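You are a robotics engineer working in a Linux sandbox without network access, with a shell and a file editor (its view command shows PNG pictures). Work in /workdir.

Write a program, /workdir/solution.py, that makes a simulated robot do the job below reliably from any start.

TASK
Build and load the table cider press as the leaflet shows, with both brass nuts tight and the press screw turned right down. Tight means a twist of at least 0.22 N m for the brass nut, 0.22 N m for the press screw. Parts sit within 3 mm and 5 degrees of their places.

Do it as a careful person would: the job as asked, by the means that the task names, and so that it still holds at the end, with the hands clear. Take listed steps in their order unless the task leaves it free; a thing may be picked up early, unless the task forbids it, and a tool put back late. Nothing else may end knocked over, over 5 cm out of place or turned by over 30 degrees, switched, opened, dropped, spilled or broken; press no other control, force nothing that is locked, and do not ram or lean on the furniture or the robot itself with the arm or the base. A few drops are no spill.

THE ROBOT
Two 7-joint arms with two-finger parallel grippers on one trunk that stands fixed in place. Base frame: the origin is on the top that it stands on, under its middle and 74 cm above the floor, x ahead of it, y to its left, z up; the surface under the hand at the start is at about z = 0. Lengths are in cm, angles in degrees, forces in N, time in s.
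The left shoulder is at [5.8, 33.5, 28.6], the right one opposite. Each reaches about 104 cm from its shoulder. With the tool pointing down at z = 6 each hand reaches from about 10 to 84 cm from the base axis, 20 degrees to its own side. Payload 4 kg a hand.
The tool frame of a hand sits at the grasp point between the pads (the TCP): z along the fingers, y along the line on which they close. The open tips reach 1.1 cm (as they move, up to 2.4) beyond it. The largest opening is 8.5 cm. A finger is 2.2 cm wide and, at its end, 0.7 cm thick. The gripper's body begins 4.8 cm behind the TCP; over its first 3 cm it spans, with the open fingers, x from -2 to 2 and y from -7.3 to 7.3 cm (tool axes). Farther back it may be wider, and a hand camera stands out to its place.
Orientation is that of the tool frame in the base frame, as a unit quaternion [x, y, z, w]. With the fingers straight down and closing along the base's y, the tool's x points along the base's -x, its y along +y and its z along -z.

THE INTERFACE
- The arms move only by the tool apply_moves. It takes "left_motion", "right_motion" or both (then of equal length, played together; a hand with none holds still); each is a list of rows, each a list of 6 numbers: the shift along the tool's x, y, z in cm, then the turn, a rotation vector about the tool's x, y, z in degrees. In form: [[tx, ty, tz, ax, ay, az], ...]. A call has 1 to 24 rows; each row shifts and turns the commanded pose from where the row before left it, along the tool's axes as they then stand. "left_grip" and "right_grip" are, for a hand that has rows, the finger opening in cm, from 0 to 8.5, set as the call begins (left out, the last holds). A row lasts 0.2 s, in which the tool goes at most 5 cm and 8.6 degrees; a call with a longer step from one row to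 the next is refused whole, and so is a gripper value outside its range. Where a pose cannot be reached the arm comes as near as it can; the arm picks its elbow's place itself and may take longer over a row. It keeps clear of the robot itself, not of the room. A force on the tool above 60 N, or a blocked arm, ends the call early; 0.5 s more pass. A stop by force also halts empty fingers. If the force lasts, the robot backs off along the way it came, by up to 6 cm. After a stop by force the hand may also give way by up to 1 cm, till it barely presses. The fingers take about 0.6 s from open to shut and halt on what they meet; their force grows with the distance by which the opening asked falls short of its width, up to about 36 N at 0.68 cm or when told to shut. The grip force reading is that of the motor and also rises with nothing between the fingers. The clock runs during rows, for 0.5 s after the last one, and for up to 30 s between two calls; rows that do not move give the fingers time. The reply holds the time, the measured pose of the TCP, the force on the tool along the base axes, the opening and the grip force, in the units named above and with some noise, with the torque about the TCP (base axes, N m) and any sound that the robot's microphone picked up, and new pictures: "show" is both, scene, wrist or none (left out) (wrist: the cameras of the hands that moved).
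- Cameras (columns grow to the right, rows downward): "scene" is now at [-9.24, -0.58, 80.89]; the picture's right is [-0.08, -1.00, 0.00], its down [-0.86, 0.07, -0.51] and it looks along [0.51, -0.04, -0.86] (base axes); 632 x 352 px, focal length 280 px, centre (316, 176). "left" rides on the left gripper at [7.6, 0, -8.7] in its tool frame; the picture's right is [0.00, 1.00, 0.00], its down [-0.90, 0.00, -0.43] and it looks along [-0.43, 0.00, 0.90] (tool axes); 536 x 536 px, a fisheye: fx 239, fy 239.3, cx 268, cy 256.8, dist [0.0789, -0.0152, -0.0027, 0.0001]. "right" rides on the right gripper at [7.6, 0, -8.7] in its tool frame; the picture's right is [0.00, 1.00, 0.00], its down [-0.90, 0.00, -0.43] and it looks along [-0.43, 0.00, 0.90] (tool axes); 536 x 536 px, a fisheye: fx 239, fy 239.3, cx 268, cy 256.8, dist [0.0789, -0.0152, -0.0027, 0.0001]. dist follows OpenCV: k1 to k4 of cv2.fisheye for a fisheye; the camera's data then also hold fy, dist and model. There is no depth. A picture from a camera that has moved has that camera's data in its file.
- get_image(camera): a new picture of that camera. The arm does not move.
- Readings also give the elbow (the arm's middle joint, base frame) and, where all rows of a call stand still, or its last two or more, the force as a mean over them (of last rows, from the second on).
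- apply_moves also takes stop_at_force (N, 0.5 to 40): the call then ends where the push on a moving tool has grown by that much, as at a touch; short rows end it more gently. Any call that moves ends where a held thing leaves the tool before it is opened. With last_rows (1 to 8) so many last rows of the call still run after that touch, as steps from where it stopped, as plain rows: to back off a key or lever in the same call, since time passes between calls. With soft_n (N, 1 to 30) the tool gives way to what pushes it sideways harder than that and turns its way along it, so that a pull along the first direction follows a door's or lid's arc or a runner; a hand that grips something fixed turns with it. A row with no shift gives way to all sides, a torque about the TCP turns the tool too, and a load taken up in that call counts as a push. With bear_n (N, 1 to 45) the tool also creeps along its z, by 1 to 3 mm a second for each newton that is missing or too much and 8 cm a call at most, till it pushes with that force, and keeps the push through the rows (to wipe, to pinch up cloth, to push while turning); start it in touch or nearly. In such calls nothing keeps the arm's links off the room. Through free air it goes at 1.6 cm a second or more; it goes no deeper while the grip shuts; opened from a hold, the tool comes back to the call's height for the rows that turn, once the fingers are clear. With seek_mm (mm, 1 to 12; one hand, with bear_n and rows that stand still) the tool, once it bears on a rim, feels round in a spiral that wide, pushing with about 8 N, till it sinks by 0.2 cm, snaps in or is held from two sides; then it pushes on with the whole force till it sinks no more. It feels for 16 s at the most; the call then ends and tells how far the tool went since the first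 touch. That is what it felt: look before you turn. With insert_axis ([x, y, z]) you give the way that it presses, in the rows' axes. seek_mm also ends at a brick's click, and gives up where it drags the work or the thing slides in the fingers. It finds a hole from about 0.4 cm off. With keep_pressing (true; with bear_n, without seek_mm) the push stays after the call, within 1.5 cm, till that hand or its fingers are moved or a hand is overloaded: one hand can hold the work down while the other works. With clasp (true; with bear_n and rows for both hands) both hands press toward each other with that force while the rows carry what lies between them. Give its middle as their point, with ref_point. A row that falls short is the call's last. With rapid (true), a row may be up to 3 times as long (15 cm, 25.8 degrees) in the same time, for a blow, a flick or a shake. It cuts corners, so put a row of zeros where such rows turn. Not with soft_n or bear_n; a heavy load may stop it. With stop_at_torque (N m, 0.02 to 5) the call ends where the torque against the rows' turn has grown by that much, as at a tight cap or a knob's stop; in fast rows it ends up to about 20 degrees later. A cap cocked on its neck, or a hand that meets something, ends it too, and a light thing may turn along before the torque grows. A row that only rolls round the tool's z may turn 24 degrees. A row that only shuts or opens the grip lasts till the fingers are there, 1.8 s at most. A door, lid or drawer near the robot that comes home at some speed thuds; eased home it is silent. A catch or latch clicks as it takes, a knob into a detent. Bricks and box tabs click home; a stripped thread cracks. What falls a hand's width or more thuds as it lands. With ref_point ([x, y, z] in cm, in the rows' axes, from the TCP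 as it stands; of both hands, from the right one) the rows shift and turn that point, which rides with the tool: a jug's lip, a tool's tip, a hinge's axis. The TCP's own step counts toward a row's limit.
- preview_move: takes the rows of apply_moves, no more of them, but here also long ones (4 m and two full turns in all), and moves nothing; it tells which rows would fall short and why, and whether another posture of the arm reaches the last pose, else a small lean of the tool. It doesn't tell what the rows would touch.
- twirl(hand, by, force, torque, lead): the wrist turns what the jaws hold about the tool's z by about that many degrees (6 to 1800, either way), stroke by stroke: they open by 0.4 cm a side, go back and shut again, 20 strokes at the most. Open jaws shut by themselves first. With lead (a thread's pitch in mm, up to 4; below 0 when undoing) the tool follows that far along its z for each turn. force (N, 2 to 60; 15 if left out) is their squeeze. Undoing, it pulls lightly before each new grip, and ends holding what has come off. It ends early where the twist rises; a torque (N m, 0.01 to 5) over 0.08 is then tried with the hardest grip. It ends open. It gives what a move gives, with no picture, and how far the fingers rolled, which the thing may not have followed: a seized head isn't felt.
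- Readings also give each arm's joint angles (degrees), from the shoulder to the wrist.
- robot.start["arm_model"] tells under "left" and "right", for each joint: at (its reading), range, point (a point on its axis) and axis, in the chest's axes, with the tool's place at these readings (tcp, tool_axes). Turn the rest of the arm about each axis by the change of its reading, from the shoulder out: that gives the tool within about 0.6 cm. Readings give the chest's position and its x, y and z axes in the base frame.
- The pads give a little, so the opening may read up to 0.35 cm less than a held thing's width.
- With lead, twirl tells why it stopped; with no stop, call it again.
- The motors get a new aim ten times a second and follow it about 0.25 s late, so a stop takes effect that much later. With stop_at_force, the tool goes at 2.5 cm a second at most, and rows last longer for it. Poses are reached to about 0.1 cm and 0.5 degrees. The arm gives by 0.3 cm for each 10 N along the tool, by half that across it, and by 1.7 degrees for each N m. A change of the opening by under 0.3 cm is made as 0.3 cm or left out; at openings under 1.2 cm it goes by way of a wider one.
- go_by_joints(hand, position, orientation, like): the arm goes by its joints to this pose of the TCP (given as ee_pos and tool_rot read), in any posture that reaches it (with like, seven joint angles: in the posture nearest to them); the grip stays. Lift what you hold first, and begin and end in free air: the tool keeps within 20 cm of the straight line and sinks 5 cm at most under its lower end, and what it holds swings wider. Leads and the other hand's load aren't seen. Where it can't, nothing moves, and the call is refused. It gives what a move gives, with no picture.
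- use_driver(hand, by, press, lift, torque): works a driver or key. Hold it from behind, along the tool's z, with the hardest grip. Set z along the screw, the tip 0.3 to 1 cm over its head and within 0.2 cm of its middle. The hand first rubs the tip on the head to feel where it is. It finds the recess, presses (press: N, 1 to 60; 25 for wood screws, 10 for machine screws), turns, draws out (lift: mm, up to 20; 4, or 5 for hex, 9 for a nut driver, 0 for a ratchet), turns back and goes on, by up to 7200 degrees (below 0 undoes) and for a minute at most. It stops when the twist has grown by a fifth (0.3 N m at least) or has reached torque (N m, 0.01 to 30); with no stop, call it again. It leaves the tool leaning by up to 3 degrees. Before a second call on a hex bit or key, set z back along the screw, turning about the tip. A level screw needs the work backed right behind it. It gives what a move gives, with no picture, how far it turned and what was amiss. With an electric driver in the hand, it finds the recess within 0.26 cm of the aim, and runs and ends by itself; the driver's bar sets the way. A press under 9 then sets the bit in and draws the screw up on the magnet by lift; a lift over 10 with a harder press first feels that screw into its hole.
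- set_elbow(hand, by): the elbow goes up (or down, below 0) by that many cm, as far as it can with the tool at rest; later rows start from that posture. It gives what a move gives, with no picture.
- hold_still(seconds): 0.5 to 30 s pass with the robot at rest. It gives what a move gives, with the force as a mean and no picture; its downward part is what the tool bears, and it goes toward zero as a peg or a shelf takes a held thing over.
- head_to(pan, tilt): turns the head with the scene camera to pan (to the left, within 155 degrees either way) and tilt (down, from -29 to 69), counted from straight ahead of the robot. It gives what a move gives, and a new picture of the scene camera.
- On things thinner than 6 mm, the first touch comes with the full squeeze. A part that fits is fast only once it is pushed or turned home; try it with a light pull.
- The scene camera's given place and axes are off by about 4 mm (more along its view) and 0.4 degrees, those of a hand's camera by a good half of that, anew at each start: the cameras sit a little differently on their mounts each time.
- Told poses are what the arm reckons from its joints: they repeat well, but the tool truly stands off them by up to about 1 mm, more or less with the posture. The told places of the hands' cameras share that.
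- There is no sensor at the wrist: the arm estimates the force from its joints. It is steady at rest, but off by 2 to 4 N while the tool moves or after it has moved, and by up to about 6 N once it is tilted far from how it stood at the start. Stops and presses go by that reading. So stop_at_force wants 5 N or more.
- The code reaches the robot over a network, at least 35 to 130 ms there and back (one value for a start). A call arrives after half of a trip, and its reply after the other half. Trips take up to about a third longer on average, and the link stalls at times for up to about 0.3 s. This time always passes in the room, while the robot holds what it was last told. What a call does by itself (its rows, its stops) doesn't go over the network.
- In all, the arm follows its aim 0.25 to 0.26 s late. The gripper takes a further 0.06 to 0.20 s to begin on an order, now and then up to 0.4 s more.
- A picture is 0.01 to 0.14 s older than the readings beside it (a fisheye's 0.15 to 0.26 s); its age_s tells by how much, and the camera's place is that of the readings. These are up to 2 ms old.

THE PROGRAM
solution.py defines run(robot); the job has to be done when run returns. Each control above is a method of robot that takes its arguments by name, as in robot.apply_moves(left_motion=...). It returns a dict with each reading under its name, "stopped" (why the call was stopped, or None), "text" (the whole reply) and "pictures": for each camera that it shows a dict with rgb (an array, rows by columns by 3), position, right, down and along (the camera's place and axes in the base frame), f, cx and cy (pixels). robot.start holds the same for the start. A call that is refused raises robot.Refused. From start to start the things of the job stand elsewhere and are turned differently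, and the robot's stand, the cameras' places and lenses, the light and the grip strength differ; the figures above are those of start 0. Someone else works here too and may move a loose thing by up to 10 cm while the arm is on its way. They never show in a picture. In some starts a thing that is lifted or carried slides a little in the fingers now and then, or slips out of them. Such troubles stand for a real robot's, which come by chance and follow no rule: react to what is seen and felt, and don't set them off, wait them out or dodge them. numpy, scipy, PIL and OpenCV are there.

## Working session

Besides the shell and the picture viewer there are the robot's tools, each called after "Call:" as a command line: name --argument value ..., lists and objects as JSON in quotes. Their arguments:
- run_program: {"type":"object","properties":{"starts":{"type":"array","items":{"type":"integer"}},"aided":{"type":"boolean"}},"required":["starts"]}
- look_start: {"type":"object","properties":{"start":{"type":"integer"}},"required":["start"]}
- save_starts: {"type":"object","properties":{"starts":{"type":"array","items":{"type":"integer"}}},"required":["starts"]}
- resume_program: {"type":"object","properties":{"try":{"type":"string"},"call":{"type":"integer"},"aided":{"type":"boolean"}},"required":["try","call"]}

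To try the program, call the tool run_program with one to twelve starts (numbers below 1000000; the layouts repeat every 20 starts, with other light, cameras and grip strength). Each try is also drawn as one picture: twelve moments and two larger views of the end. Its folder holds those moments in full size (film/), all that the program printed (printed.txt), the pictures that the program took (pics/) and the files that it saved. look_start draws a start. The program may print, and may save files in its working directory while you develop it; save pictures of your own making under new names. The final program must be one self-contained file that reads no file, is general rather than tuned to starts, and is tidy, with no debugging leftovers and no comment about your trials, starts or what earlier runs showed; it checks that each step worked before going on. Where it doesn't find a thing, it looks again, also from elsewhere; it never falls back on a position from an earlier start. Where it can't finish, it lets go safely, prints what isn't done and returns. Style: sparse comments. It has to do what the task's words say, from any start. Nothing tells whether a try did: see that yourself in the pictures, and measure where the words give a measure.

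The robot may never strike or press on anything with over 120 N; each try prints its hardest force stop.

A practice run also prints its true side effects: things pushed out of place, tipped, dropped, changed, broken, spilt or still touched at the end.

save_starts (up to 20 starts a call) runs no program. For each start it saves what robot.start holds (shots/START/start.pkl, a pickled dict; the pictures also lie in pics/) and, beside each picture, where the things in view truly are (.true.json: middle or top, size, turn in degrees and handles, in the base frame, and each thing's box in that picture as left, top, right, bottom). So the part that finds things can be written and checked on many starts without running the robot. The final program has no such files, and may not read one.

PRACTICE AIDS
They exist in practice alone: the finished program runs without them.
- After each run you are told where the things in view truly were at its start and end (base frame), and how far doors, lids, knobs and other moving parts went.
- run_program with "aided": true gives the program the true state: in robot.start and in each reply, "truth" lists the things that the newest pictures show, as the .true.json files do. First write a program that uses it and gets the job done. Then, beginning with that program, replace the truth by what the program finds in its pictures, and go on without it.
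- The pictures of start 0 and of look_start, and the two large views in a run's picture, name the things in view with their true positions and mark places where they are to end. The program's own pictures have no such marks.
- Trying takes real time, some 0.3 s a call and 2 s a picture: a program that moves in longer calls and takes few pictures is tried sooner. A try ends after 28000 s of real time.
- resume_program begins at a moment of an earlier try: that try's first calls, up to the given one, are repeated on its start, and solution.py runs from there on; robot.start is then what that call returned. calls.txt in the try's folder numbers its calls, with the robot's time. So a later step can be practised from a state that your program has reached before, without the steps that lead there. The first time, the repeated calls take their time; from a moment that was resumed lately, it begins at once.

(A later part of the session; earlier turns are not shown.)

View /workdir/v/a.png

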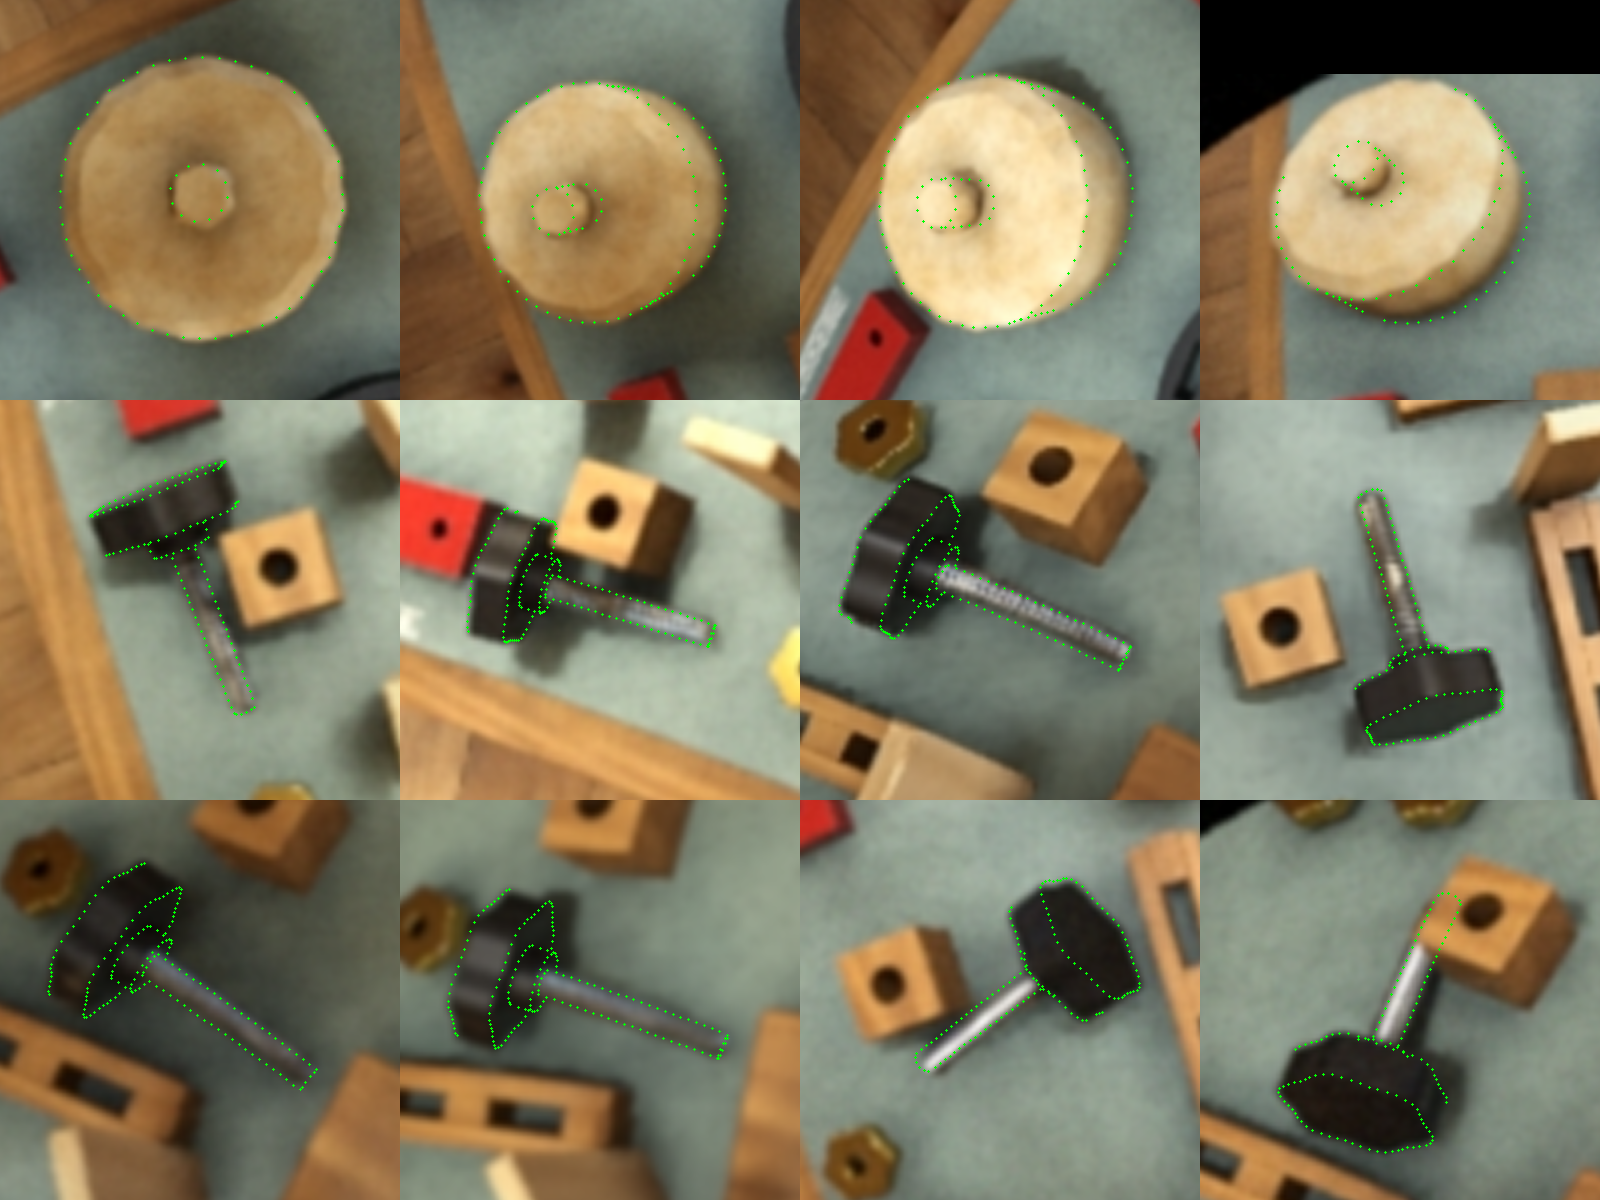

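```bash
cd /workdir && ls -la . src && wc -l src/*.py
```

```text
.:
total 236
drwxr-xr-x  9 agent agent  4096 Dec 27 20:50 .
drwxr-xr-x 22 root  root   4096 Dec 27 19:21 ..
drwxr-xr-x  2 agent agent  4096 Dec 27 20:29 __pycache__
-rw-r--r--  1 agent agent  3196 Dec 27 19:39 ba.py
-rwxr-xr-x  1 agent agent    89 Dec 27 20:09 build.sh
-rw-r--r--  1 agent agent   286 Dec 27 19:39 cal0.pkl
-rw-r--r--  1 agent agent   196 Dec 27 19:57 caml.pkl
-rw-r--r--  1 agent agent  1470 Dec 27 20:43 cams.pkl
-rw-r--r--  1 agent agent   667 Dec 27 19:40 d.pkl
-rw-r--r--  1 agent agent   176 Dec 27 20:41 data.py
-rw-r--r--  1 agent agent  1238 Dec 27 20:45 dev.py
-rw-r--r--  1 agent agent 59722 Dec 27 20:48 inst.pkl
-rw-r--r--  1 agent agent  3083 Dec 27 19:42 lib0.py
-rw-r--r--  1 agent agent  2036 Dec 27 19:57 lib1.py
-rw-r--r--  1 agent agent   972 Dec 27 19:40 m1.py
-rw-r--r--  1 agent agent  2076 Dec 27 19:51 m2.py
-rw-r--r--  1 agent agent  1423 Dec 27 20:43 m3.py
-rw-r--r--  1 agent agent  3498 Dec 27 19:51 meas.py
-rw-r--r--  1 agent agent   771 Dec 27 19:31 mont.py
drwxr-xr-x  2 agent agent  4096 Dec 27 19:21 pics
drwxr-xr-x 27 agent agent  4096 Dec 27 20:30 runs
drwxr-xr-x 22 agent agent  4096 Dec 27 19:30 shots
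-rw-r--r--  1 agent agent   243 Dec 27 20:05 show.py
-rw-r--r--  1 agent agent 12121 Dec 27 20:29 solution.py
drwxr-xr-x  2 agent agent  4096 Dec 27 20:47 src
drwxr-xr-x  3 agent agent  4096 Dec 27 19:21 start0
-rw-r--r--  1 agent agent   606 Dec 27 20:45 t1.py
-rw-r--r--  1 agent agent  1089 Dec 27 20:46 t2.py
-rw-r--r--  1 agent agent  1251 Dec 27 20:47 t3.py
-rw-r--r--  1 agent agent  3982 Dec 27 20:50 t4.py
-rw-r--r--  1 agent agent  2318 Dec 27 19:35 util.py
drwxr-xr-x  2 agent agent  4096 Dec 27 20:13 v
-rw-r--r--  1 agent agent  1021 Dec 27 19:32 x1.py
-rw-r--r--  1 agent agent  1584 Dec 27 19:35 x2.py
-rw-r--r--  1 agent agent  1354 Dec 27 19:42 x3.py
-rw-r--r--  1 agent agent  1360 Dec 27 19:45 x4.py
-rw-r--r--  1 agent agent  2260 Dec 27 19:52 x5.py
-rw-r--r--  1 agent agent  1550 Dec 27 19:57 x6.py
-rw-r--r--  1 agent agent  2068 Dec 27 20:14 x7.py
-rw-r--r--  1 agent agent   922 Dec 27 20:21 x8.py
-rw-r--r--  1 agent agent  2137 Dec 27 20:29 x9.py
-rw-r--r--  1 agent agent  1014 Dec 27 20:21 xl.py

src:
total 48
drwxr-xr-x 2 agent agent  4096 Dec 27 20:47 .
drwxr-xr-x 9 agent agent  4096 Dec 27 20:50 ..
-rw-r--r-- 1 agent agent  2582 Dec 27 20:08 10_geometry.py
-rw-r--r-- 1 agent agent  7966 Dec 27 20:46 20_shapes.py
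-rw-r--r-- 1 agent agent  1742 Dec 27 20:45 25_kit.py
-rw-r--r-- 1 agent agent 14274 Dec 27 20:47 30_vision.py
-rw-r--r-- 1 agent agent  6388 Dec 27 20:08 50_arm.py
  113 src/10_geometry.py
  161 src/20_shapes.py
   24 src/25_kit.py
  264 src/30_vision.py
  135 src/50_arm.py
  697 total
```

```bash
cd /workdir && cat src/10_geometry.py src/20_shapes.py src/25_kit.py
```

```text
"""Builds and loads the table cider press. Lengths are in cm, angles in degrees, poses are 4x4 matrices."""
import itertools

import cv2
import numpy as np
from scipy.spatial.transform import Rotation

UP = np.array([0.0, 0.0, 1.0])


class Trouble(Exception):
    """A step did not work out."""


# ---------------------------------------------------------------- geometry

def length(v):
    return np.sqrt(np.einsum('...i,...i', v, v))


def unit(v):
    v = np.asarray(v, float)
    return v / (length(v)[..., None] + 1e-12)


def wrap(angle, period=360):
    return (angle + period / 2) % period - period / 2


def heading(angle):
    a = np.radians(angle)
    return np.stack([np.cos(a), np.sin(a), 0 * a], -1)


def bearing(v):
    return np.degrees(np.arctan2(v[..., 1], v[..., 0]))


def pose(shift=(0, 0, 0), turn=(0, 0, 0)):
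    shift, turn = np.broadcast_arrays(np.asarray(shift, float), np.asarray(turn, float))
    T = np.zeros(shift.shape[:-1] + (4, 4))
    T[..., :3, :3] = Rotation.from_rotvec(np.radians(turn).reshape(-1, 3)).as_matrix().reshape(T[..., :3, :3].shape)
    T[..., :3, 3] = shift
    T[..., 3, 3] = 1
    return T


def spin(angle):
    return pose(turn=np.multiply.outer(angle, UP))


def pitch(angle):
    return pose(turn=np.multiply.outer(angle, [0, 1, 0]))


def level(place, yaw=0):
    return pose(place) @ spin(yaw)


def down(place, yaw):
    """The tool pointing down, with its camera on the side that yaw gives."""
    return level(place, yaw) @ pose(turn=(180, 0, 0))


def inverse(T):
    return np.linalg.inv(T)


def at(T):
    return T[..., :3, 3]


def axis(T, i):
    return T[..., :3, i]


def turn_of(T):
    R = T[..., :3, :3]
    return np.degrees(Rotation.from_matrix(R.reshape(-1, 3, 3)).as_rotvec()).reshape(R.shape[:-1])


def carry(T, points):
    return points @ np.swapaxes(T[..., :3, :3], -1, -2) + T[..., None, :3, 3]


def moved(T, by):
    T = np.array(np.broadcast_to(T, np.broadcast_shapes(T.shape[:-2], np.shape(by)[:-1]) + (4, 4)))
    T[..., :3, 3] += by
    return T


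def raised(T, by):
    return moved(T, np.multiply.outer(by, UP))


def angle_between(a, b):
    return np.degrees(np.arctan2(length(np.cross(a, b)), (a * b).sum(-1)))


def swing(a, b):
    """The shortest turn from direction a to direction b."""
    return unit(np.cross(a, b)) * angle_between(a, b)[..., None]


def turned(T, turn):
    """T turned about its own origin, by a turn given in the outer frame."""
    out = pose(turn=turn) @ T
    out[..., :3, 3] = at(T)
    return out


def lean(T):
    return angle_between(axis(T, 2), UP)

# ---------------------------------------------------------------- shapes

class Block:
    """An upright solid. It shows edges where it has a colour."""

    def __init__(self, long, wide, low, high, colour=None, x=0):
        self.half = np.array([long, wide, high - low]) / 2
        self.middle = np.array([x, 0, (low + high) / 2])
        self.low, self.high, self.colour = low, high, colour
        self.radius, self.bore, self.lobes = 1e3, 0, 0

    def outline(self, gap):
        sides = []
        for i, out in enumerate(heading(np.arange(4) * 90)):
            n = max(2, round(2 * self.half[1 - i % 2] / gap))
            along = np.outer(np.linspace(-1, 1, n + 2)[1:-1], np.cross(UP, out))
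            sides.append(((out + along) * self.half, np.tile(out, (n, 1))))
        return [np.vstack(part) for part in zip(*sides)]

    def edges(self, gap):
        """Rows of a point, the edge's direction and the normals of the two faces that meet there."""
        rim, out = self.outline(gap)
        rows = [stack(rim + way * self.half[2], np.cross(UP, out), out, way) for way in (UP, -UP)]
        return np.vstack(rows + self.uprights(gap)) + stack(self.middle, 0, 0, 0)

    def uprights(self, gap):
        return [stack([x * self.half[0], y * self.half[1], 0] + self.rungs(gap), UP, [x, 0, 0], [0, y, 0])
                for x in (-1, 1) for y in (-1, 1)]

    def rungs(self, gap):
        return np.outer(np.linspace(-1, 1, int(2 * self.half[2] / gap) + 2)[1:-1], UP * self.half[2])

    def patches(self, gap):
        """Rows of a point on a face and the face's normal."""
        rim, out = self.outline(2 * gap)
        inset = 0.45 * (self.half[:2].min() - self.bore)
        rows = [stack(rim - inset * out + way * self.half[2], way) for way in (UP, -UP)]
        rows += [stack(rim + rung, out) for rung in self.rungs(min(2.5, 1.9 * self.half[2]))]
        return np.vstack(rows) + stack(self.middle, 0)


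class Drum(Block):
    def __init__(self, radius, low, high, colour=None, bore=0, lobes=0, x=0):
        super().__init__(2 * radius, 2 * radius, low, high, colour, x)
        self.radius, self.bore, self.lobes = radius, bore, lobes

    def outline(self, gap):
        n = 6 * max(2, round(self.radius / gap))
        angle = (np.arange(n) + 0.5) * 360 / n
        rim = [heading(a) * (self.radius - self.lobes * np.sin(np.radians(3 * a)) ** 2)[:, None]
               for a in (angle, angle + 0.1)]
        return rim[0], unit(np.cross(rim[1] - rim[0], UP))

    def uprights(self, gap):
        return [mark(Drum(self.bore, 0, self.half[2]), gap)] if self.bore else []


def stack(*columns):
    return np.stack(np.broadcast_arrays(*[np.zeros(3) + c for c in columns]), -2)


def mark(hole, gap, T=np.eye(4)):
    """The edge of a hole in a top face."""
    rim, out = hole.outline(gap)
    return stack(carry(T, rim + [hole.middle[0], 0, hole.high]), np.cross(UP, out) @ T[:3, :3].T, UP, UP)


class Shape:
    """Solids with their visible edges and faces. Of the first solid, 'turns' turns about z look alike."""

    def __init__(self, name, solids, gap, turns=0, marks=(), rests=((0, 0, 0),)):
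        self.name, self.solids, self.turns, self.rests = name, solids, turns, pose(turn=rests)
        shown = [s for s in solids if s.colour]
        self.edges = np.vstack([s.edges(gap) for s in shown] + list(marks))
        patches = [s.patches(gap) for s in shown]
        self.patches = np.vstack(patches)
        self.colours = np.repeat([s.colour for s in shown], [len(p) for p in patches])
        self.flanks = np.array([[*(s.middle + rung), s.radius, side] for s in shown if s.radius < 1e3 and not s.lobes
                                for rung in s.rungs(gap) for side in (-1, 1)]).reshape(-1, 5)
        self.hull = np.vstack([s.outline(0.8)[0] + s.middle + z * UP for s in solids
                               for z in np.linspace(-s.half[2], s.half[2], int(2 * s.half[2]) + 2)])
        self.middle = (self.hull.min(0) + self.hull.max(0)) / 2
        self.size = length(self.hull - self.middle).max()

    def seen_from(self, eye):
        """Edge points, their directions and whether they face an eye given in the shape's own frame."""
        point, direction, one, other = np.moveaxis(self.edges, 1, 0)
        ray = unit(eye[..., None, :] - point)
        facing = np.maximum((ray * one).sum(-1), (ray * other).sum(-1)) > 0.05
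        middle, radius, side = self.flanks[:, :3], self.flanks[:, 3], self.flanks[:, 4]
        ray = eye[..., None, :] - middle
        away = length(ray[..., :2])
        touch = np.degrees(np.arccos(np.minimum(radius / (away + 1e-9), 1)))
        flank = middle + radius[:, None] * heading(bearing(ray) + side * touch)
        points = np.concatenate([np.broadcast_to(point, facing.shape + (3,)), flank], -2)
        directions = np.vstack([direction, np.tile(UP, (len(middle), 1))])
        return points, directions, np.concatenate([facing, away > radius + 0.25 * abs(ray[..., 2])], -1)


class Thing:
    def __init__(self, shape, T):
        self.shape, self.T = shape, T
        self.fitted = False

    @property
    def middle(self):
        return carry(self.T, self.shape.middle[None])[0]

    @property
    def hull(self):
        return carry(self.T, self.shape.hull)


class Solids:
    """The solids of several things, for distances and lines of sight."""

    def __init__(self, things):
        pairs = [(thing.T, s) for thing in things for s in thing.shape.solids]
        self.inward = inverse(np.array([T @ pose(s.middle) for T, s in pairs]).reshape(-1, 4, 4))
        self.half = np.array([s.half for _, s in pairs]).reshape(-1, 1, 3)
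        self.radius, self.bore, self.lobes = np.array(
            [[s.radius, s.bore, s.lobes] for _, s in pairs]).reshape(-1, 3).T[..., None]

    def distance(self, points, beyond=12):
        flat = points.reshape(-1, 3)
        middle = (flat.min(0) + flat.max(0)) / 2
        outside = (abs(carry(self.inward, middle[None])) - self.half).clip(0)
        near = length(outside)[:, 0] < length(flat - middle).max() + beyond
        q = carry(self.inward[near], flat)
        d = abs(q) - self.half[near]
        out = length(q[..., :2])
        drum = self.radius[near, 0] < 1e3
        d[drum, :, 0] = np.maximum(out - self.radius[near], np.where(self.bore[near], self.bore[near] - out, -9))[drum]
        d[drum, :, 1] = -9
        return (length(d.clip(0)) + d.max(-1).clip(max=0)).min(0, initial=beyond).reshape(points.shape[:-1])

    def hides(self, points, eye):
        start = carry(self.inward, points)
        way = carry(self.inward, eye[None]) - start + 1e-9
        ends = [(sign * (self.half - 0.02) - start) / way for sign in (-1, 1)]
        a, b, c = [(u[..., :2] * v[..., :2]).sum(-1) for u, v in ((way, way), (start, way), (start, start))]
        outer, inner = [np.sqrt((b * b - a * (c - r * r)).clip(0)) / a
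                        for r in (self.radius - self.lobes - 0.02, self.bore + 0.02)]
        first = np.maximum(np.minimum(*ends).max(-1), -b / a - outer).clip(0)
        last = np.minimum(np.maximum(*ends).min(-1), -b / a + outer).clip(max=1)
        hollow = (np.minimum(last, -b / a + inner) - np.maximum(first, -b / a - inner)).clip(0)
        return (last - first - hollow > 0.002).any(0)


def finger_tip(opening):
    return np.sqrt(5.714 ** 2 - (opening / 2 - 0.492) ** 2) - 3.234


def finger_outlines(opening):
    """Corners of the convex pieces of the gripper that its own camera sees, in the tool frame."""
    y, z = opening / 2, finger_tip(opening)
    pieces = ([(1.15, y, z), (1.15, y + 0.75, z), (1.15, y, z - 3.9), (0.9, y + 1.4, z - 1.7), (0.9, y + 2, z - 3.9)],
              [(2, y + 0.2, z - 3.9), (2, y + 1.6, z - 3.6), (1.4, y + 3.3, z - 4.5), (2, 9, -4.5), (2, 0.5, -7)],
              [(4, 0, -6.5), (2, 0, -6), (2, 9, -6), (7, 9, -9), (7, 0, -9)])
    return [np.vstack([np.multiply(piece, [x, side, 1]) for x in (-1, 1)]) for piece in pieces for side in (-1, 1)]

# ---------------------------------------------------------------- the kit

MAT_TOP, POST, SLOT = 1.2, 11.0, 6.65
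SLOTS = spin(np.arange(10) * 36) @ pose((SLOT, 0, 0))

MAT = Shape('mat', [Block(92, 33, 0, MAT_TOP, 'teal')], 2, turns=2)
BASE = Shape('base', [Drum(9.25, 1.8, 3.85, 'red', bore=8.8), Drum(8.8, 1.8, 2.4), Block(25.44, 17.04, 0, 1.8, 'wood')]
             + [Drum(0.78, 1.8, 15.6, 'steel', x=x) for x in (-POST, POST)]
             + [Drum(0.38, 15.6, 20.1, 'steel', x=x) for x in (-POST, POST)], 0.7, turns=2)
RACK = Shape('rack', [Block(26, 2.8, 0, 2, 'wood')], 0.8, turns=2)
HOLDER = Shape('holder', [Block(3.4, 3.4, 0, 3.6, 'wood')], 0.4, turns=4, marks=[mark(Drum(0.7, 0, 3.6), 0.4)])
RING = Shape('foot ring', [Drum(8.03, 0, 2.2, 'black', bore=5.72)], 0.7, turns=10,
             marks=[mark(Block(0.95, 3.05, 0, 2.2), 0.6, T) for T in SLOTS])
STAVE = Shape('stave', [Block(0.9, 3, 0, 10, 'pale')], 0.45, turns=2, rests=[(0, 0, 0), (0, 90, 0), (90, 0, 0)])
HOOP = Shape('top hoop', [Drum(7.87, 0, 2, 'red', bore=6.14)], 0.7)
BAG = Shape('pulp bag', [Drum(5.5, 0, 6, 'pale'), Drum(1.05, 6, 7.9, 'pale')], 0.6)
PLATE = Shape('pressing plate', [Drum(5.9, 0, 2, 'wood'), Drum(2.05, 2, 3.9, 'black')], 0.5)
BEAM = Shape('beam', [Block(25.4, 3.4, 0, 2, 'red')], 0.5, turns=2,
             marks=[mark(Drum(r, 0, 2, x=x), 0.2) for r, x in ((0.45, -POST), (0.57, 0), (0.45, POST))])
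WASHER = Shape('washer', [Drum(1.3, 0, 0.4, 'steel', bore=0.45)], 0.2)
NUT = Shape('brass nut', [Drum(1.68, 0, 1.55, 'brass', bore=0.45, lobes=0.26)], 0.2, turns=6)
SCREW = Shape('press screw', [Drum(2.95, 7.7, 9.3, 'black', lobes=0.4), Drum(1.1, 6.9, 7.7), Drum(0.5, 0, 6.9, 'steel')],
              0.3, turns=6, rests=[(0, 0, 0), (76, 0, 0)])
```

```bash
cd /workdir && cat src/30_vision.py src/50_arm.py
```

```text
# ---------------------------------------------------------------- pictures

TONES = {  # ranges of log(red / green), log(green / blue) and log(brightness)
    'red': [(0.5, 3), (-0.3, 0.6), (3, 6)],
    'black': [(-0.15, 0.25), (-0.15, 0.25), (0, 4.5)],
    'wood': [(0.2, 0.6), (0.35, 0.9), (4, 5.4)],
    'pale': [(-0.02, 0.3), (0.15, 0.7), (4.8, 6)],
    'teal': [(-0.3, -0.04), (-0.15, 0.2), (4.3, 5.5)],
    'brass': [(-0.05, 0.65), (0.55, 2), (3.3, 6)],
    'steel': [(-0.02, 0.25), (-0.15, 0.25), (3, 6)],
    'white': [(-0.05, 0.15), (-0.1, 0.15), (5, 6)],
}


def likeness(rgb, colour):
    r, g, b = np.moveaxis(np.log(rgb.clip(0) + 10), -1, 0)
    miss = 0
    for tone, (low, high), slack in zip((r - g, g - b, (r + g + b) / 3), TONES[colour], (0.05, 0.07, 0.2)):
        miss = miss + ((tone - tone.clip(low, high)) / slack) ** 2
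    return np.exp(-miss / 2)


def edge_field(rgb, faint):
    """Edge strength from 0 to 1 as a complex number whose angle is twice that of the gradient."""
    light = cv2.blur(rgb.mean(-1), (5, 5)) + 40
    slope = (cv2.Scharr(rgb, -1, 1, 0) + 1j * cv2.Scharr(rgb, -1, 0, 1)) / (32 * light[..., None])
    return ((slope ** 2).sum(-1) / ((abs(slope) ** 2).sum(-1) + faint ** 2)).astype(np.complex64)


def sample(image, uv, how=cv2.INTER_LINEAR):
    flat = np.nan_to_num(uv).reshape(-1, 2).astype(np.float32)
    grid = np.resize(flat, (len(flat) // 512 + 1, 512, 2))
    return cv2.remap(image, grid, None, how).reshape(-1, *image.shape[2:])[:len(flat)].reshape(
        uv.shape[:-1] + image.shape[2:])


class View:
    """A picture. For a hand's camera, mount is that hand's correction of the camera's place, shared by its views."""

    def __init__(self, picture, mount=None, tool=None, opening=0):
        u, _, v = np.linalg.svd(np.column_stack([picture[k] for k in ('right', 'down', 'along')]))
        self.told = pose(picture['position'], Rotation.from_matrix(u @ v).as_rotvec(degrees=True))
        self.mount = np.zeros(6) if mount is None else mount
        self.focal = picture['f'] + 1j * picture.get('fy', picture['f'])
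        self.centre, self.bulge = picture['cx'] + 1j * picture['cy'], picture.get('dist')
        self.rgb = cv2.GaussianBlur(np.asarray(picture['rgb'], np.float32), (0, 0), 0.6)
        self.field = edge_field(cv2.GaussianBlur(self.rgb, (0, 0), 0.7), 0.03).view(np.float32).reshape(
            *self.rgb.shape[:2], 2)
        clear = np.ones(self.rgb.shape[:2], np.uint8)
        if tool is not None:
            clear = cv2.circle(0 * clear, (round(picture['cx']), round(picture['cy'])), round(1.14 * picture['f']), 1, -1)
            for corners in finger_outlines(opening):
                cv2.fillConvexPoly(clear, cv2.convexHull(self.project(carry(tool, corners)).astype(np.int32)), 0)
        self.clear = cv2.erode(clear, np.ones((7, 7), np.uint8), borderValue=0)

    @property
    def frame(self):
        return self.told @ pose(self.mount[:3], self.mount[3:])

    def project(self, points):
        frame = self.frame
        x, y, z = np.moveaxis((points - at(frame)) @ frame[:3, :3], -1, 0)
        scale = 1 / np.maximum(z, 1e-3)
        if self.bulge is not None:
            out = np.hypot(x, y) + 1e-9
            angle = np.arctan2(out, z)
            scale = angle * np.polyval([*self.bulge[::-1], 1], angle * angle) / out
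        return np.stack([x * scale * self.focal.real + self.centre.real,
                         y * scale * self.focal.imag + self.centre.imag], -1)

    def shows(self, uv):
        return sample(self.clear, uv, cv2.INTER_NEAREST) > 0

    def trace(self, shape, T):
        """Edge points of a shape at one pose or many, their pixels, their normals there, and which are in view."""
        points, directions, facing = shape.seen_from(carry(inverse(T), at(self.frame)[None])[..., 0, :])
        uv = self.project(carry(T, points))
        along = self.project(carry(T, points + 0.02 * directions)) - uv
        return points, uv, unit(along[..., ::-1] * [1, -1]), facing & self.shows(uv)

    def open_edges(self, thing, solids):
        points, uv, normals, seen = self.trace(thing.shape, thing.T)
        seen[seen] = ~solids.hides(carry(thing.T, points[seen]), at(self.frame))
        return points[seen], uv[seen], normals[seen], seen

    def merit(self, shape, T, opened):
        _, uv, normals, seen = self.trace(shape, T)
        field = sample(self.field, uv).view(np.complex64)[..., 0]
        return ((field * (normals @ [1, -1j]) ** 2).real * (seen & opened)).sum(-1)

    def tints(self, thing, solids):
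        """How well the thing's open faces have their colours."""
        points = carry(thing.T, thing.shape.patches[:, 0])
        uv, eye = self.project(points), at(self.frame)
        facing = (unit(eye - points) * (thing.shape.patches[:, 1] @ thing.T[:3, :3].T)).sum(-1) > 0.3
        seen = facing & self.shows(uv) & ~solids.hides(points, eye)
        rgb, colours = sample(self.rgb, uv[seen]), thing.shape.colours[seen]
        return [likeness(rgb[colours == colour], colour) for colour in set(colours)]

    def nearest_edges(self, uv, normals, reach):
        """Offset in pixels along each normal to the best edge within reach, and that edge's strength from 0 to 1."""
        steps = np.arange(-reach - 1.5, reach + 1.6, 0.5)
        line = uv[:, None] + steps[:, None] * normals[:, None]
        sides = [sample(self.rgb, line + k * normals[:, None, ::-1] * [1, -1], cv2.INTER_CUBIC) for k in (-1, 0, 1)]
        profile = sum(sides) / 3
        slope = length(profile[:, 2:] - profile[:, :-2])
        askew = length(sides[2] - sides[0])[:, 2:-2] / 2
        peak = (slope[:, 1:-1] >= slope[:, 2:]) & (slope[:, 1:-1] > slope[:, :-2]) & (slope[:, 1:-1] > 1.5 * askew)
        merit = peak * np.sqrt(slope[:, 1:-1]) * np.exp(-0.5 * (steps[2:-2] / reach) ** 2)
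        i, j = np.arange(len(uv)), merit.argmax(1)
        a, b, c = slope[i, j], slope[i, j + 1], slope[i, j + 2]
        contrast = (b / (profile[i, j + 2].mean(-1) + 40)) ** 2 * peak[i, j]
        return steps[j + 2] + (0.25 * (a - c) / np.minimum(a - 2 * b + c, -1e-6)).clip(-0.5, 0.5), \
            contrast / (contrast + 0.045 ** 2)


def about(thing, x):
    """The thing's pose changed by shifts and turns along the base axes, about its middle."""
    return pose(thing.middle + x[..., :3], x[..., 3:]) @ moved(thing.T, -thing.middle)


def search(thing, views, others, spread, tries=1200):
    """Moves the thing to where its edges lie best, within a spread of shifts and turns."""
    solids = Solids(others + [thing])
    opened = [view.open_edges(thing, solids)[3] for view in views]
    random = np.random.default_rng(1)
    best = np.zeros((1, 6))
    for share, count in ((1, tries), (0.3, tries // 2), (0.1, tries // 4)):
        x = np.vstack([best, best[np.arange(count) % len(best)] + random.uniform(-share, share, (count, 6)) * spread])
        merit = 0
        for view, seen in zip(views, opened):
            merit = merit + view.merit(thing.shape, about(thing, x), seen)
        best = x[np.argsort(-merit)[:8]]
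    thing.T = about(thing, best[0])


def fit(thing, views, others, spread, reaches=(3, 2, 1.5, 1), calibrate=False):
    """Draws the thing's edges onto those in the pictures; spread tells how far it may be from where it is now.
    With calibrate, the mount of the views is corrected too."""
    x = np.r_[np.zeros(6), views[0].mount]
    stiffness = 1 / np.r_[np.maximum(spread, 1e-4), [0.25 if calibrate else 1e-4] * 6] ** 2
    origin = Thing(thing.shape, thing.T)
    for reach in reaches:
        solids = Solids(others + [thing])
        slopes, offsets, weights = [], [], []
        for view in views:
            points, uv, normals, _ = view.open_edges(thing, solids)
            points = carry(thing.T, points)
            offset, strength = view.nearest_edges(uv, normals, reach)
            pull = np.stack([((view.project(points + 0.01 * e) - uv) * normals).sum(-1) for e in np.eye(3)], -1) / 0.01
            R, eye = view.frame[:3, :3], at(view.frame)
            slopes.append(np.hstack([pull, np.radians(np.cross(points - thing.middle, pull)),
                                     -pull @ R, -np.radians(np.cross(points - eye, pull)) @ R]))
            offsets.append(offset)
            weights.append(strength)
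        J, offset, strength = np.vstack(slopes), np.concatenate(offsets), np.concatenate(weights)
        known = x * np.repeat([1, calibrate], 6)
        step = np.zeros(12)
        for tolerance in (1.5, 0.7, 0.4, 0.3):
            weight = strength / (1 + ((offset - J @ step) / (tolerance * reach)) ** 2) ** 2
            step = np.linalg.solve(J.T * weight @ J + np.diag(stiffness), J.T * weight @ offset - stiffness * known)
        x += step
        thing.T = about(origin, x[:6])
        if calibrate:
            views[0].mount[:] = x[6:]


def proof(thing, views, others):
    """How well the pictures bear out the thing, from 0 to 1, and how many of its edge points they show."""
    solids = Solids(others + [thing])
    edges, tints = [[]], [[0.5]]
    for view in views:
        offset, strength = view.nearest_edges(*view.open_edges(thing, solids)[1:3], 1.5)
        edges.append(strength * np.exp(-(offset / 1.2) ** 4))
        tints += view.tints(thing, solids)
    edges = np.concatenate(edges)
    return edges.sum() / (len(edges) + 3), np.concatenate(tints).mean(), len(edges)


def best_views(views, place, count=5):
    shown = [view for view in views if view.shows(view.project(place[None]))[0]]
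    return sorted(shown, key=lambda view: length((at(view.frame) - place) * [1.5, 1.5, 1]))[:count]


class Map:
    """The pictures laid over one another on a level plane, where things at that height come out sharp."""

    def __init__(self, views, height, scale, colours, region):
        self.corner, self.scale = np.r_[region[0] - region[1], height], scale
        count = int(2 * region[1] * scale)
        coarse = (np.arange(count // 4) * 4 + 1.5) / scale
        points = self.corner + np.stack(np.broadcast_arrays(coarse, coarse[:, None], 0), -1)
        size = (count // 4 * 4,) * 2
        self.field, self.tints, total = 0, dict.fromkeys(colours, 0), 1e-3
        for view in views:
            ray = points - at(view.frame)
            uv = view.project(points).astype(np.float32)
            weight = view.shows(uv) * (30 / length(ray)) ** 2 * unit(ray)[..., 2].clip(max=0) ** 4
            weight = cv2.resize(cv2.erode(weight.astype(np.float32), np.ones((3, 3))), size)
            soft = cv2.GaussianBlur(view.rgb, (0, 0), max(0.1, view.focal.real / abs(ray[0, 0, 2]) / scale / 2.5))
            rgb = cv2.remap(soft, cv2.resize(uv, size), None, cv2.INTER_LINEAR)
            self.field = self.field + weight * edge_field(rgb, 0.04)
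            for colour in colours:
                self.tints[colour] = self.tints[colour] + weight * likeness(rgb, colour)
            total = total + weight
        total += 0.03
        self.field = self.field / total
        self.tints = {colour: (tint / total).astype(np.float32) for colour, tint in self.tints.items()}

    def place(self, pixels):
        return self.corner + np.insert(np.asarray(pixels, float), 2, 0, -1) / self.scale

    def spread(self, image, points, weights):
        """The weighted sum of the image at these offsets from each pixel."""
        cells = np.round(points[:, :2] * self.scale).astype(int)
        edge = abs(cells).max()
        kernel = np.zeros((2 * edge + 1,) * 2, np.float32)
        np.add.at(kernel, (cells[:, 1] + edge, cells[:, 0] + edge), weights)
        return cv2.filter2D(image, -1, kernel, borderType=cv2.BORDER_CONSTANT)

    def patch(self, colour):
        """The places of the largest patch of a colour."""
        mask = cv2.morphologyEx(np.uint8(self.tints[colour] > 0.5), cv2.MORPH_OPEN, np.ones((3, 3)))
        joined = mask
        labels = cv2.connectedComponents(joined)[1] * mask
        largest = np.bincount(labels[labels > 0], minlength=2).argmax()
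        return self.place(np.argwhere((labels == largest) & (labels > 0))[:, ::-1])


def likely_poses(shape, rest, floor, views, region, count):
    """Poses of a shape that rests in a given way on a floor, by matching its look from above."""
    hull = carry(rest, shape.hull)
    rest = moved(rest, [*-(hull.min(0) + hull.max(0))[:2] / 2, floor - hull[:, 2].min()])
    alone, eye = Solids([Thing(shape, rest)]), 500 * UP
    points, directions, seen = shape.seen_from(carry(inverse(rest), eye[None])[0])
    points, directions = carry(rest, points), directions @ rest[:3, :3].T
    seen &= ~alone.hides(points, eye) & (abs(directions[:, 2]) < 0.7)
    height = np.median(points[seen, 2])
    seen &= abs(points[:, 2] - height) < 2.5
    points, normals = points[seen], unit(directions[seen, :2]) @ [-1j, 1]
    patches = carry(rest, shape.patches[:, 0])
    up = (shape.patches[:, 1] @ rest[2, :3] > 0.5) & ~alone.hides(patches, eye) & (abs(patches[:, 2] - height) < 3.5)
    patches, colours = patches[up], shape.colours[up]
    size = length(points[:, :2]).max()
    scale = np.clip(20 / size, 2, 5)
    plan = Map(views, height, scale, set(colours), region)
    field = cv2.GaussianBlur(np.stack([plan.field.real, plan.field.imag], -1), (0, 0), 0.7)
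    period = 360 / shape.turns if shape.turns else 1
    if lean(rest) > 1:
        period = 180 if shape is STAVE else 360
    yaws = np.linspace(0, period, int(np.radians(period) * size * scale / 2) + 1, endpoint=False)
    scores = []
    for yaw in yaws:
        wanted = (normals * np.exp(1j * np.radians(yaw))) ** 2 / len(normals)
        outline = carry(spin(yaw), points)
        edges = plan.spread(field[..., 0], outline, wanted.real) + plan.spread(field[..., 1], outline, wanted.imag)
        tint = sum(plan.spread(plan.tints[c], carry(spin(yaw), patches[colours == c]), 1 / (colours == c).sum())
                   for c in plan.tints) / len(plan.tints)
        scores.append(edges * (0.4 + tint))
    best, which = np.max(scores, 0), np.argmax(scores, 0)
    peaks = np.argwhere((best == cv2.dilate(best, np.ones((7, 7)))) & (best > 0.1))
    peaks = peaks[np.argsort(-best[tuple(peaks.T)])[:count]]
    return [(level(plan.place(p[::-1]) * [1, 1, 0], yaws[which[tuple(p)]]) @ rest,best[tuple(p)]) for p in peaks]


# ---------------------------------------------------------------- arms

class Arm:
    def __init__(self, robot, side):
        self.robot, self.side = robot, side
        self.reading = robot.start
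        self.aim = self.tool
        self.mount = np.zeros(6)
        self.load = None
        model = robot.start['arm_model'][side]
        points = np.array(model['point']) + robot.start['chest position']
        axes = np.array(model['axis'])
        links = np.diff([points[1], points[3], points[5], np.add(model['tcp'], robot.start['chest position'])], axis=0)
        self.shoulder = np.r_[points[0, :2], points[1, 2]]
        self.upper, self.fore, self.hand = length(links)
        self.sense = np.sign([axes[0, 2], 1, 1, 1, axes[4] @ links[1], 1, axes[6] @ links[2]])

    @property
    def tool(self):
        turn = Rotation.from_quat(self.reading[self.side + '_tool_rot']).as_rotvec(degrees=True)
        return pose(self.reading[self.side + '_ee_pos'], turn)

    @property
    def opening(self):
        return self.reading[self.side + '_opening']

    @property
    def joints(self):
        return np.array(self.reading[self.side + '_joint angles'])

    def posture(self, T):
        """Joint angles with the elbow on top, and how far (cm) the pose lies inside the arm's reach."""
        z = axis(T, 2)
        span = at(T) - self.hand * z - self.shoulder
        far, out = length(span), heading(bearing(span))
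        reach = np.clip(far, self.upper - self.fore + 0.1, self.upper + self.fore - 0.1)
        bend = np.arccos((reach ** 2 - self.upper ** 2 - self.fore ** 2) / (2 * self.upper * self.fore))
        rise = np.radians(angle_between(span, UP)) - np.arcsin(self.fore * np.sin(bend) / reach)
        fore = np.sin(rise + bend)[..., None] * out + np.cos(rise + bend)[..., None] * UP
        hinge, wrist = np.cross(UP, out), unit(np.cross(fore, z))

        def about(a, b, c):
            return np.degrees(np.arctan2((np.cross(a, b) * c).sum(-1), (a * b).sum(-1)))

        q = np.stack([bearing(span), np.degrees(rise), 0 * far, np.degrees(bend), about(hinge, wrist, fore),
                      angle_between(fore, z), about(-wrist, axis(T, 1), z)], -1)
        room = np.min([far - 25.5, self.upper + self.fore - 1.2 - far, length(span[..., :2]) - 12,
                       (112 - q[..., 5]) / 4, (q[..., 5] - 10) / 4, (135 - abs(q[..., 4])) / 4], 0)
        return q * self.sense, room

    def room(self, T):
        q, room = self.posture(T)
        return np.minimum(room, (168 - abs(q[..., 6])) / 4)

    def sweep(self, places, goal):
        """Poses along a line of places; the tool turns between the second and the last but one of them, the
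        way round that keeps the last joint off its stops."""
        leans = [swing(-UP, axis(T, 2)) for T in (self.aim, goal)]
        yaws = [bearing(axis(turned(T, -s), 0)) for T, s in zip((self.aim, goal), leans)]
        q0, q1 = self.posture(self.aim)[0], self.posture(goal)[0]
        q0[6] = self.joints[6] + wrap(q0[6] - self.joints[6])
        change = (q1 - q0) * self.sense
        expected = change[0] - change[6]
        yaw = expected + wrap(yaws[1] - yaws[0] - expected)
        places = np.array(places)
        gaps = length(np.diff(places, axis=0))
        share = gaps + 1e-3
        if len(gaps) > 2:
            share[[0, -1]] = 0
        share /= share.sum()
        cost = np.maximum(gaps, share * (abs(yaw) + length(leans[1] - leans[0])) / 4) + 1e-6
        knots = np.r_[0, np.cumsum(cost)]
        s = np.unique(np.r_[np.linspace(0, knots[-1], int(knots[-1] / 2) + 2), knots])
        part = np.interp(s, knots, np.r_[0, np.cumsum(share)])
        line = np.stack([np.interp(s, knots, c) for c in places.T], -1)
        return turned(down(line, yaws[0] + part * yaw), leans[0] + part[:, None] * (leans[1] - leans[0]))

    def send(self, rows, grip=None, **options):
        options[self.side + '_motion'] = [[float(v) for v in row] for row in rows]
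        if grip is not None:
            options[self.side + '_grip'] = float(np.clip(grip, 0, 8.5))
        self.reading = self.robot.apply_moves(**options)
        return self.reading['stopped']

    def rows(self, path, step, ease):
        steps = inverse(path[:-1]) @ path[1:]
        turns = turn_of(steps)
        knots = np.r_[0, np.cumsum(np.maximum(length(at(steps)) / step, length(turns) / 8.2) + 1e-9)]
        total = knots[-1]
        if ease and total > 1.5:
            s = np.r_[0, np.linspace(0.45, total - 0.45, int(np.ceil(total - 0.9)) + 1), total]
        else:
            s = np.linspace(0, total, int(np.ceil(total)) + 1)
        i = np.minimum(np.searchsorted(knots, s, 'right') - 1, len(steps) - 1)
        part = ((s - knots[i]) / (knots[i + 1] - knots[i]))[:, None]
        poses = path[i] @ pose(at(steps)[i] * part, turns[i] * part)
        steps = inverse(poses[:-1]) @ poses[1:]
        return list(np.hstack([at(steps), turn_of(steps)]))

    def follow(self, path, step=4.5, grip=None, look=False, **options):
        """Runs along the poses. Gives the reason if the robot stopped on the way."""
        rows = self.rows(path, step, step > 1) + [np.zeros(6)] * (3 if look else 0)
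        stopped = None
        for i in range(0, len(rows), 24):
            if look and i + 24 >= len(rows):
                options['show'] = 'wrist'
            stopped = self.send(rows[i:i + 24], grip, **options)
            if stopped:
                break
        self.aim = path[-1]
        if stopped:
            way = unit(at(path[-1]) - at(path[0]))
            self.aim = moved(self.aim, way * (way @ (at(self.tool) - at(self.aim))))
        self.trim(1 if stopped and 'measured one' in stopped else 0.3)
        return stopped

    def trim(self, share):
        """Draws the reckoned command towards the measured pose."""
        error = inverse(self.aim) @ self.tool
        if length(at(error)) > 0.5 or length(turn_of(error)) > 2:
            share = 1
        self.aim = self.aim @ pose(at(error) * share, turn_of(error) * share)

    def line(self, goal, step=4.5, **options):
        return self.follow(np.array([self.aim, goal]), step, **options)

    def grip(self, opening):
        self.send([np.zeros(6)], opening)
        return self.opening

    def off(self, goal):
        error = inverse(goal) @ self.tool
        return length(at(error)) > 0.6 or length(turn_of(error)) > 2.5
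```

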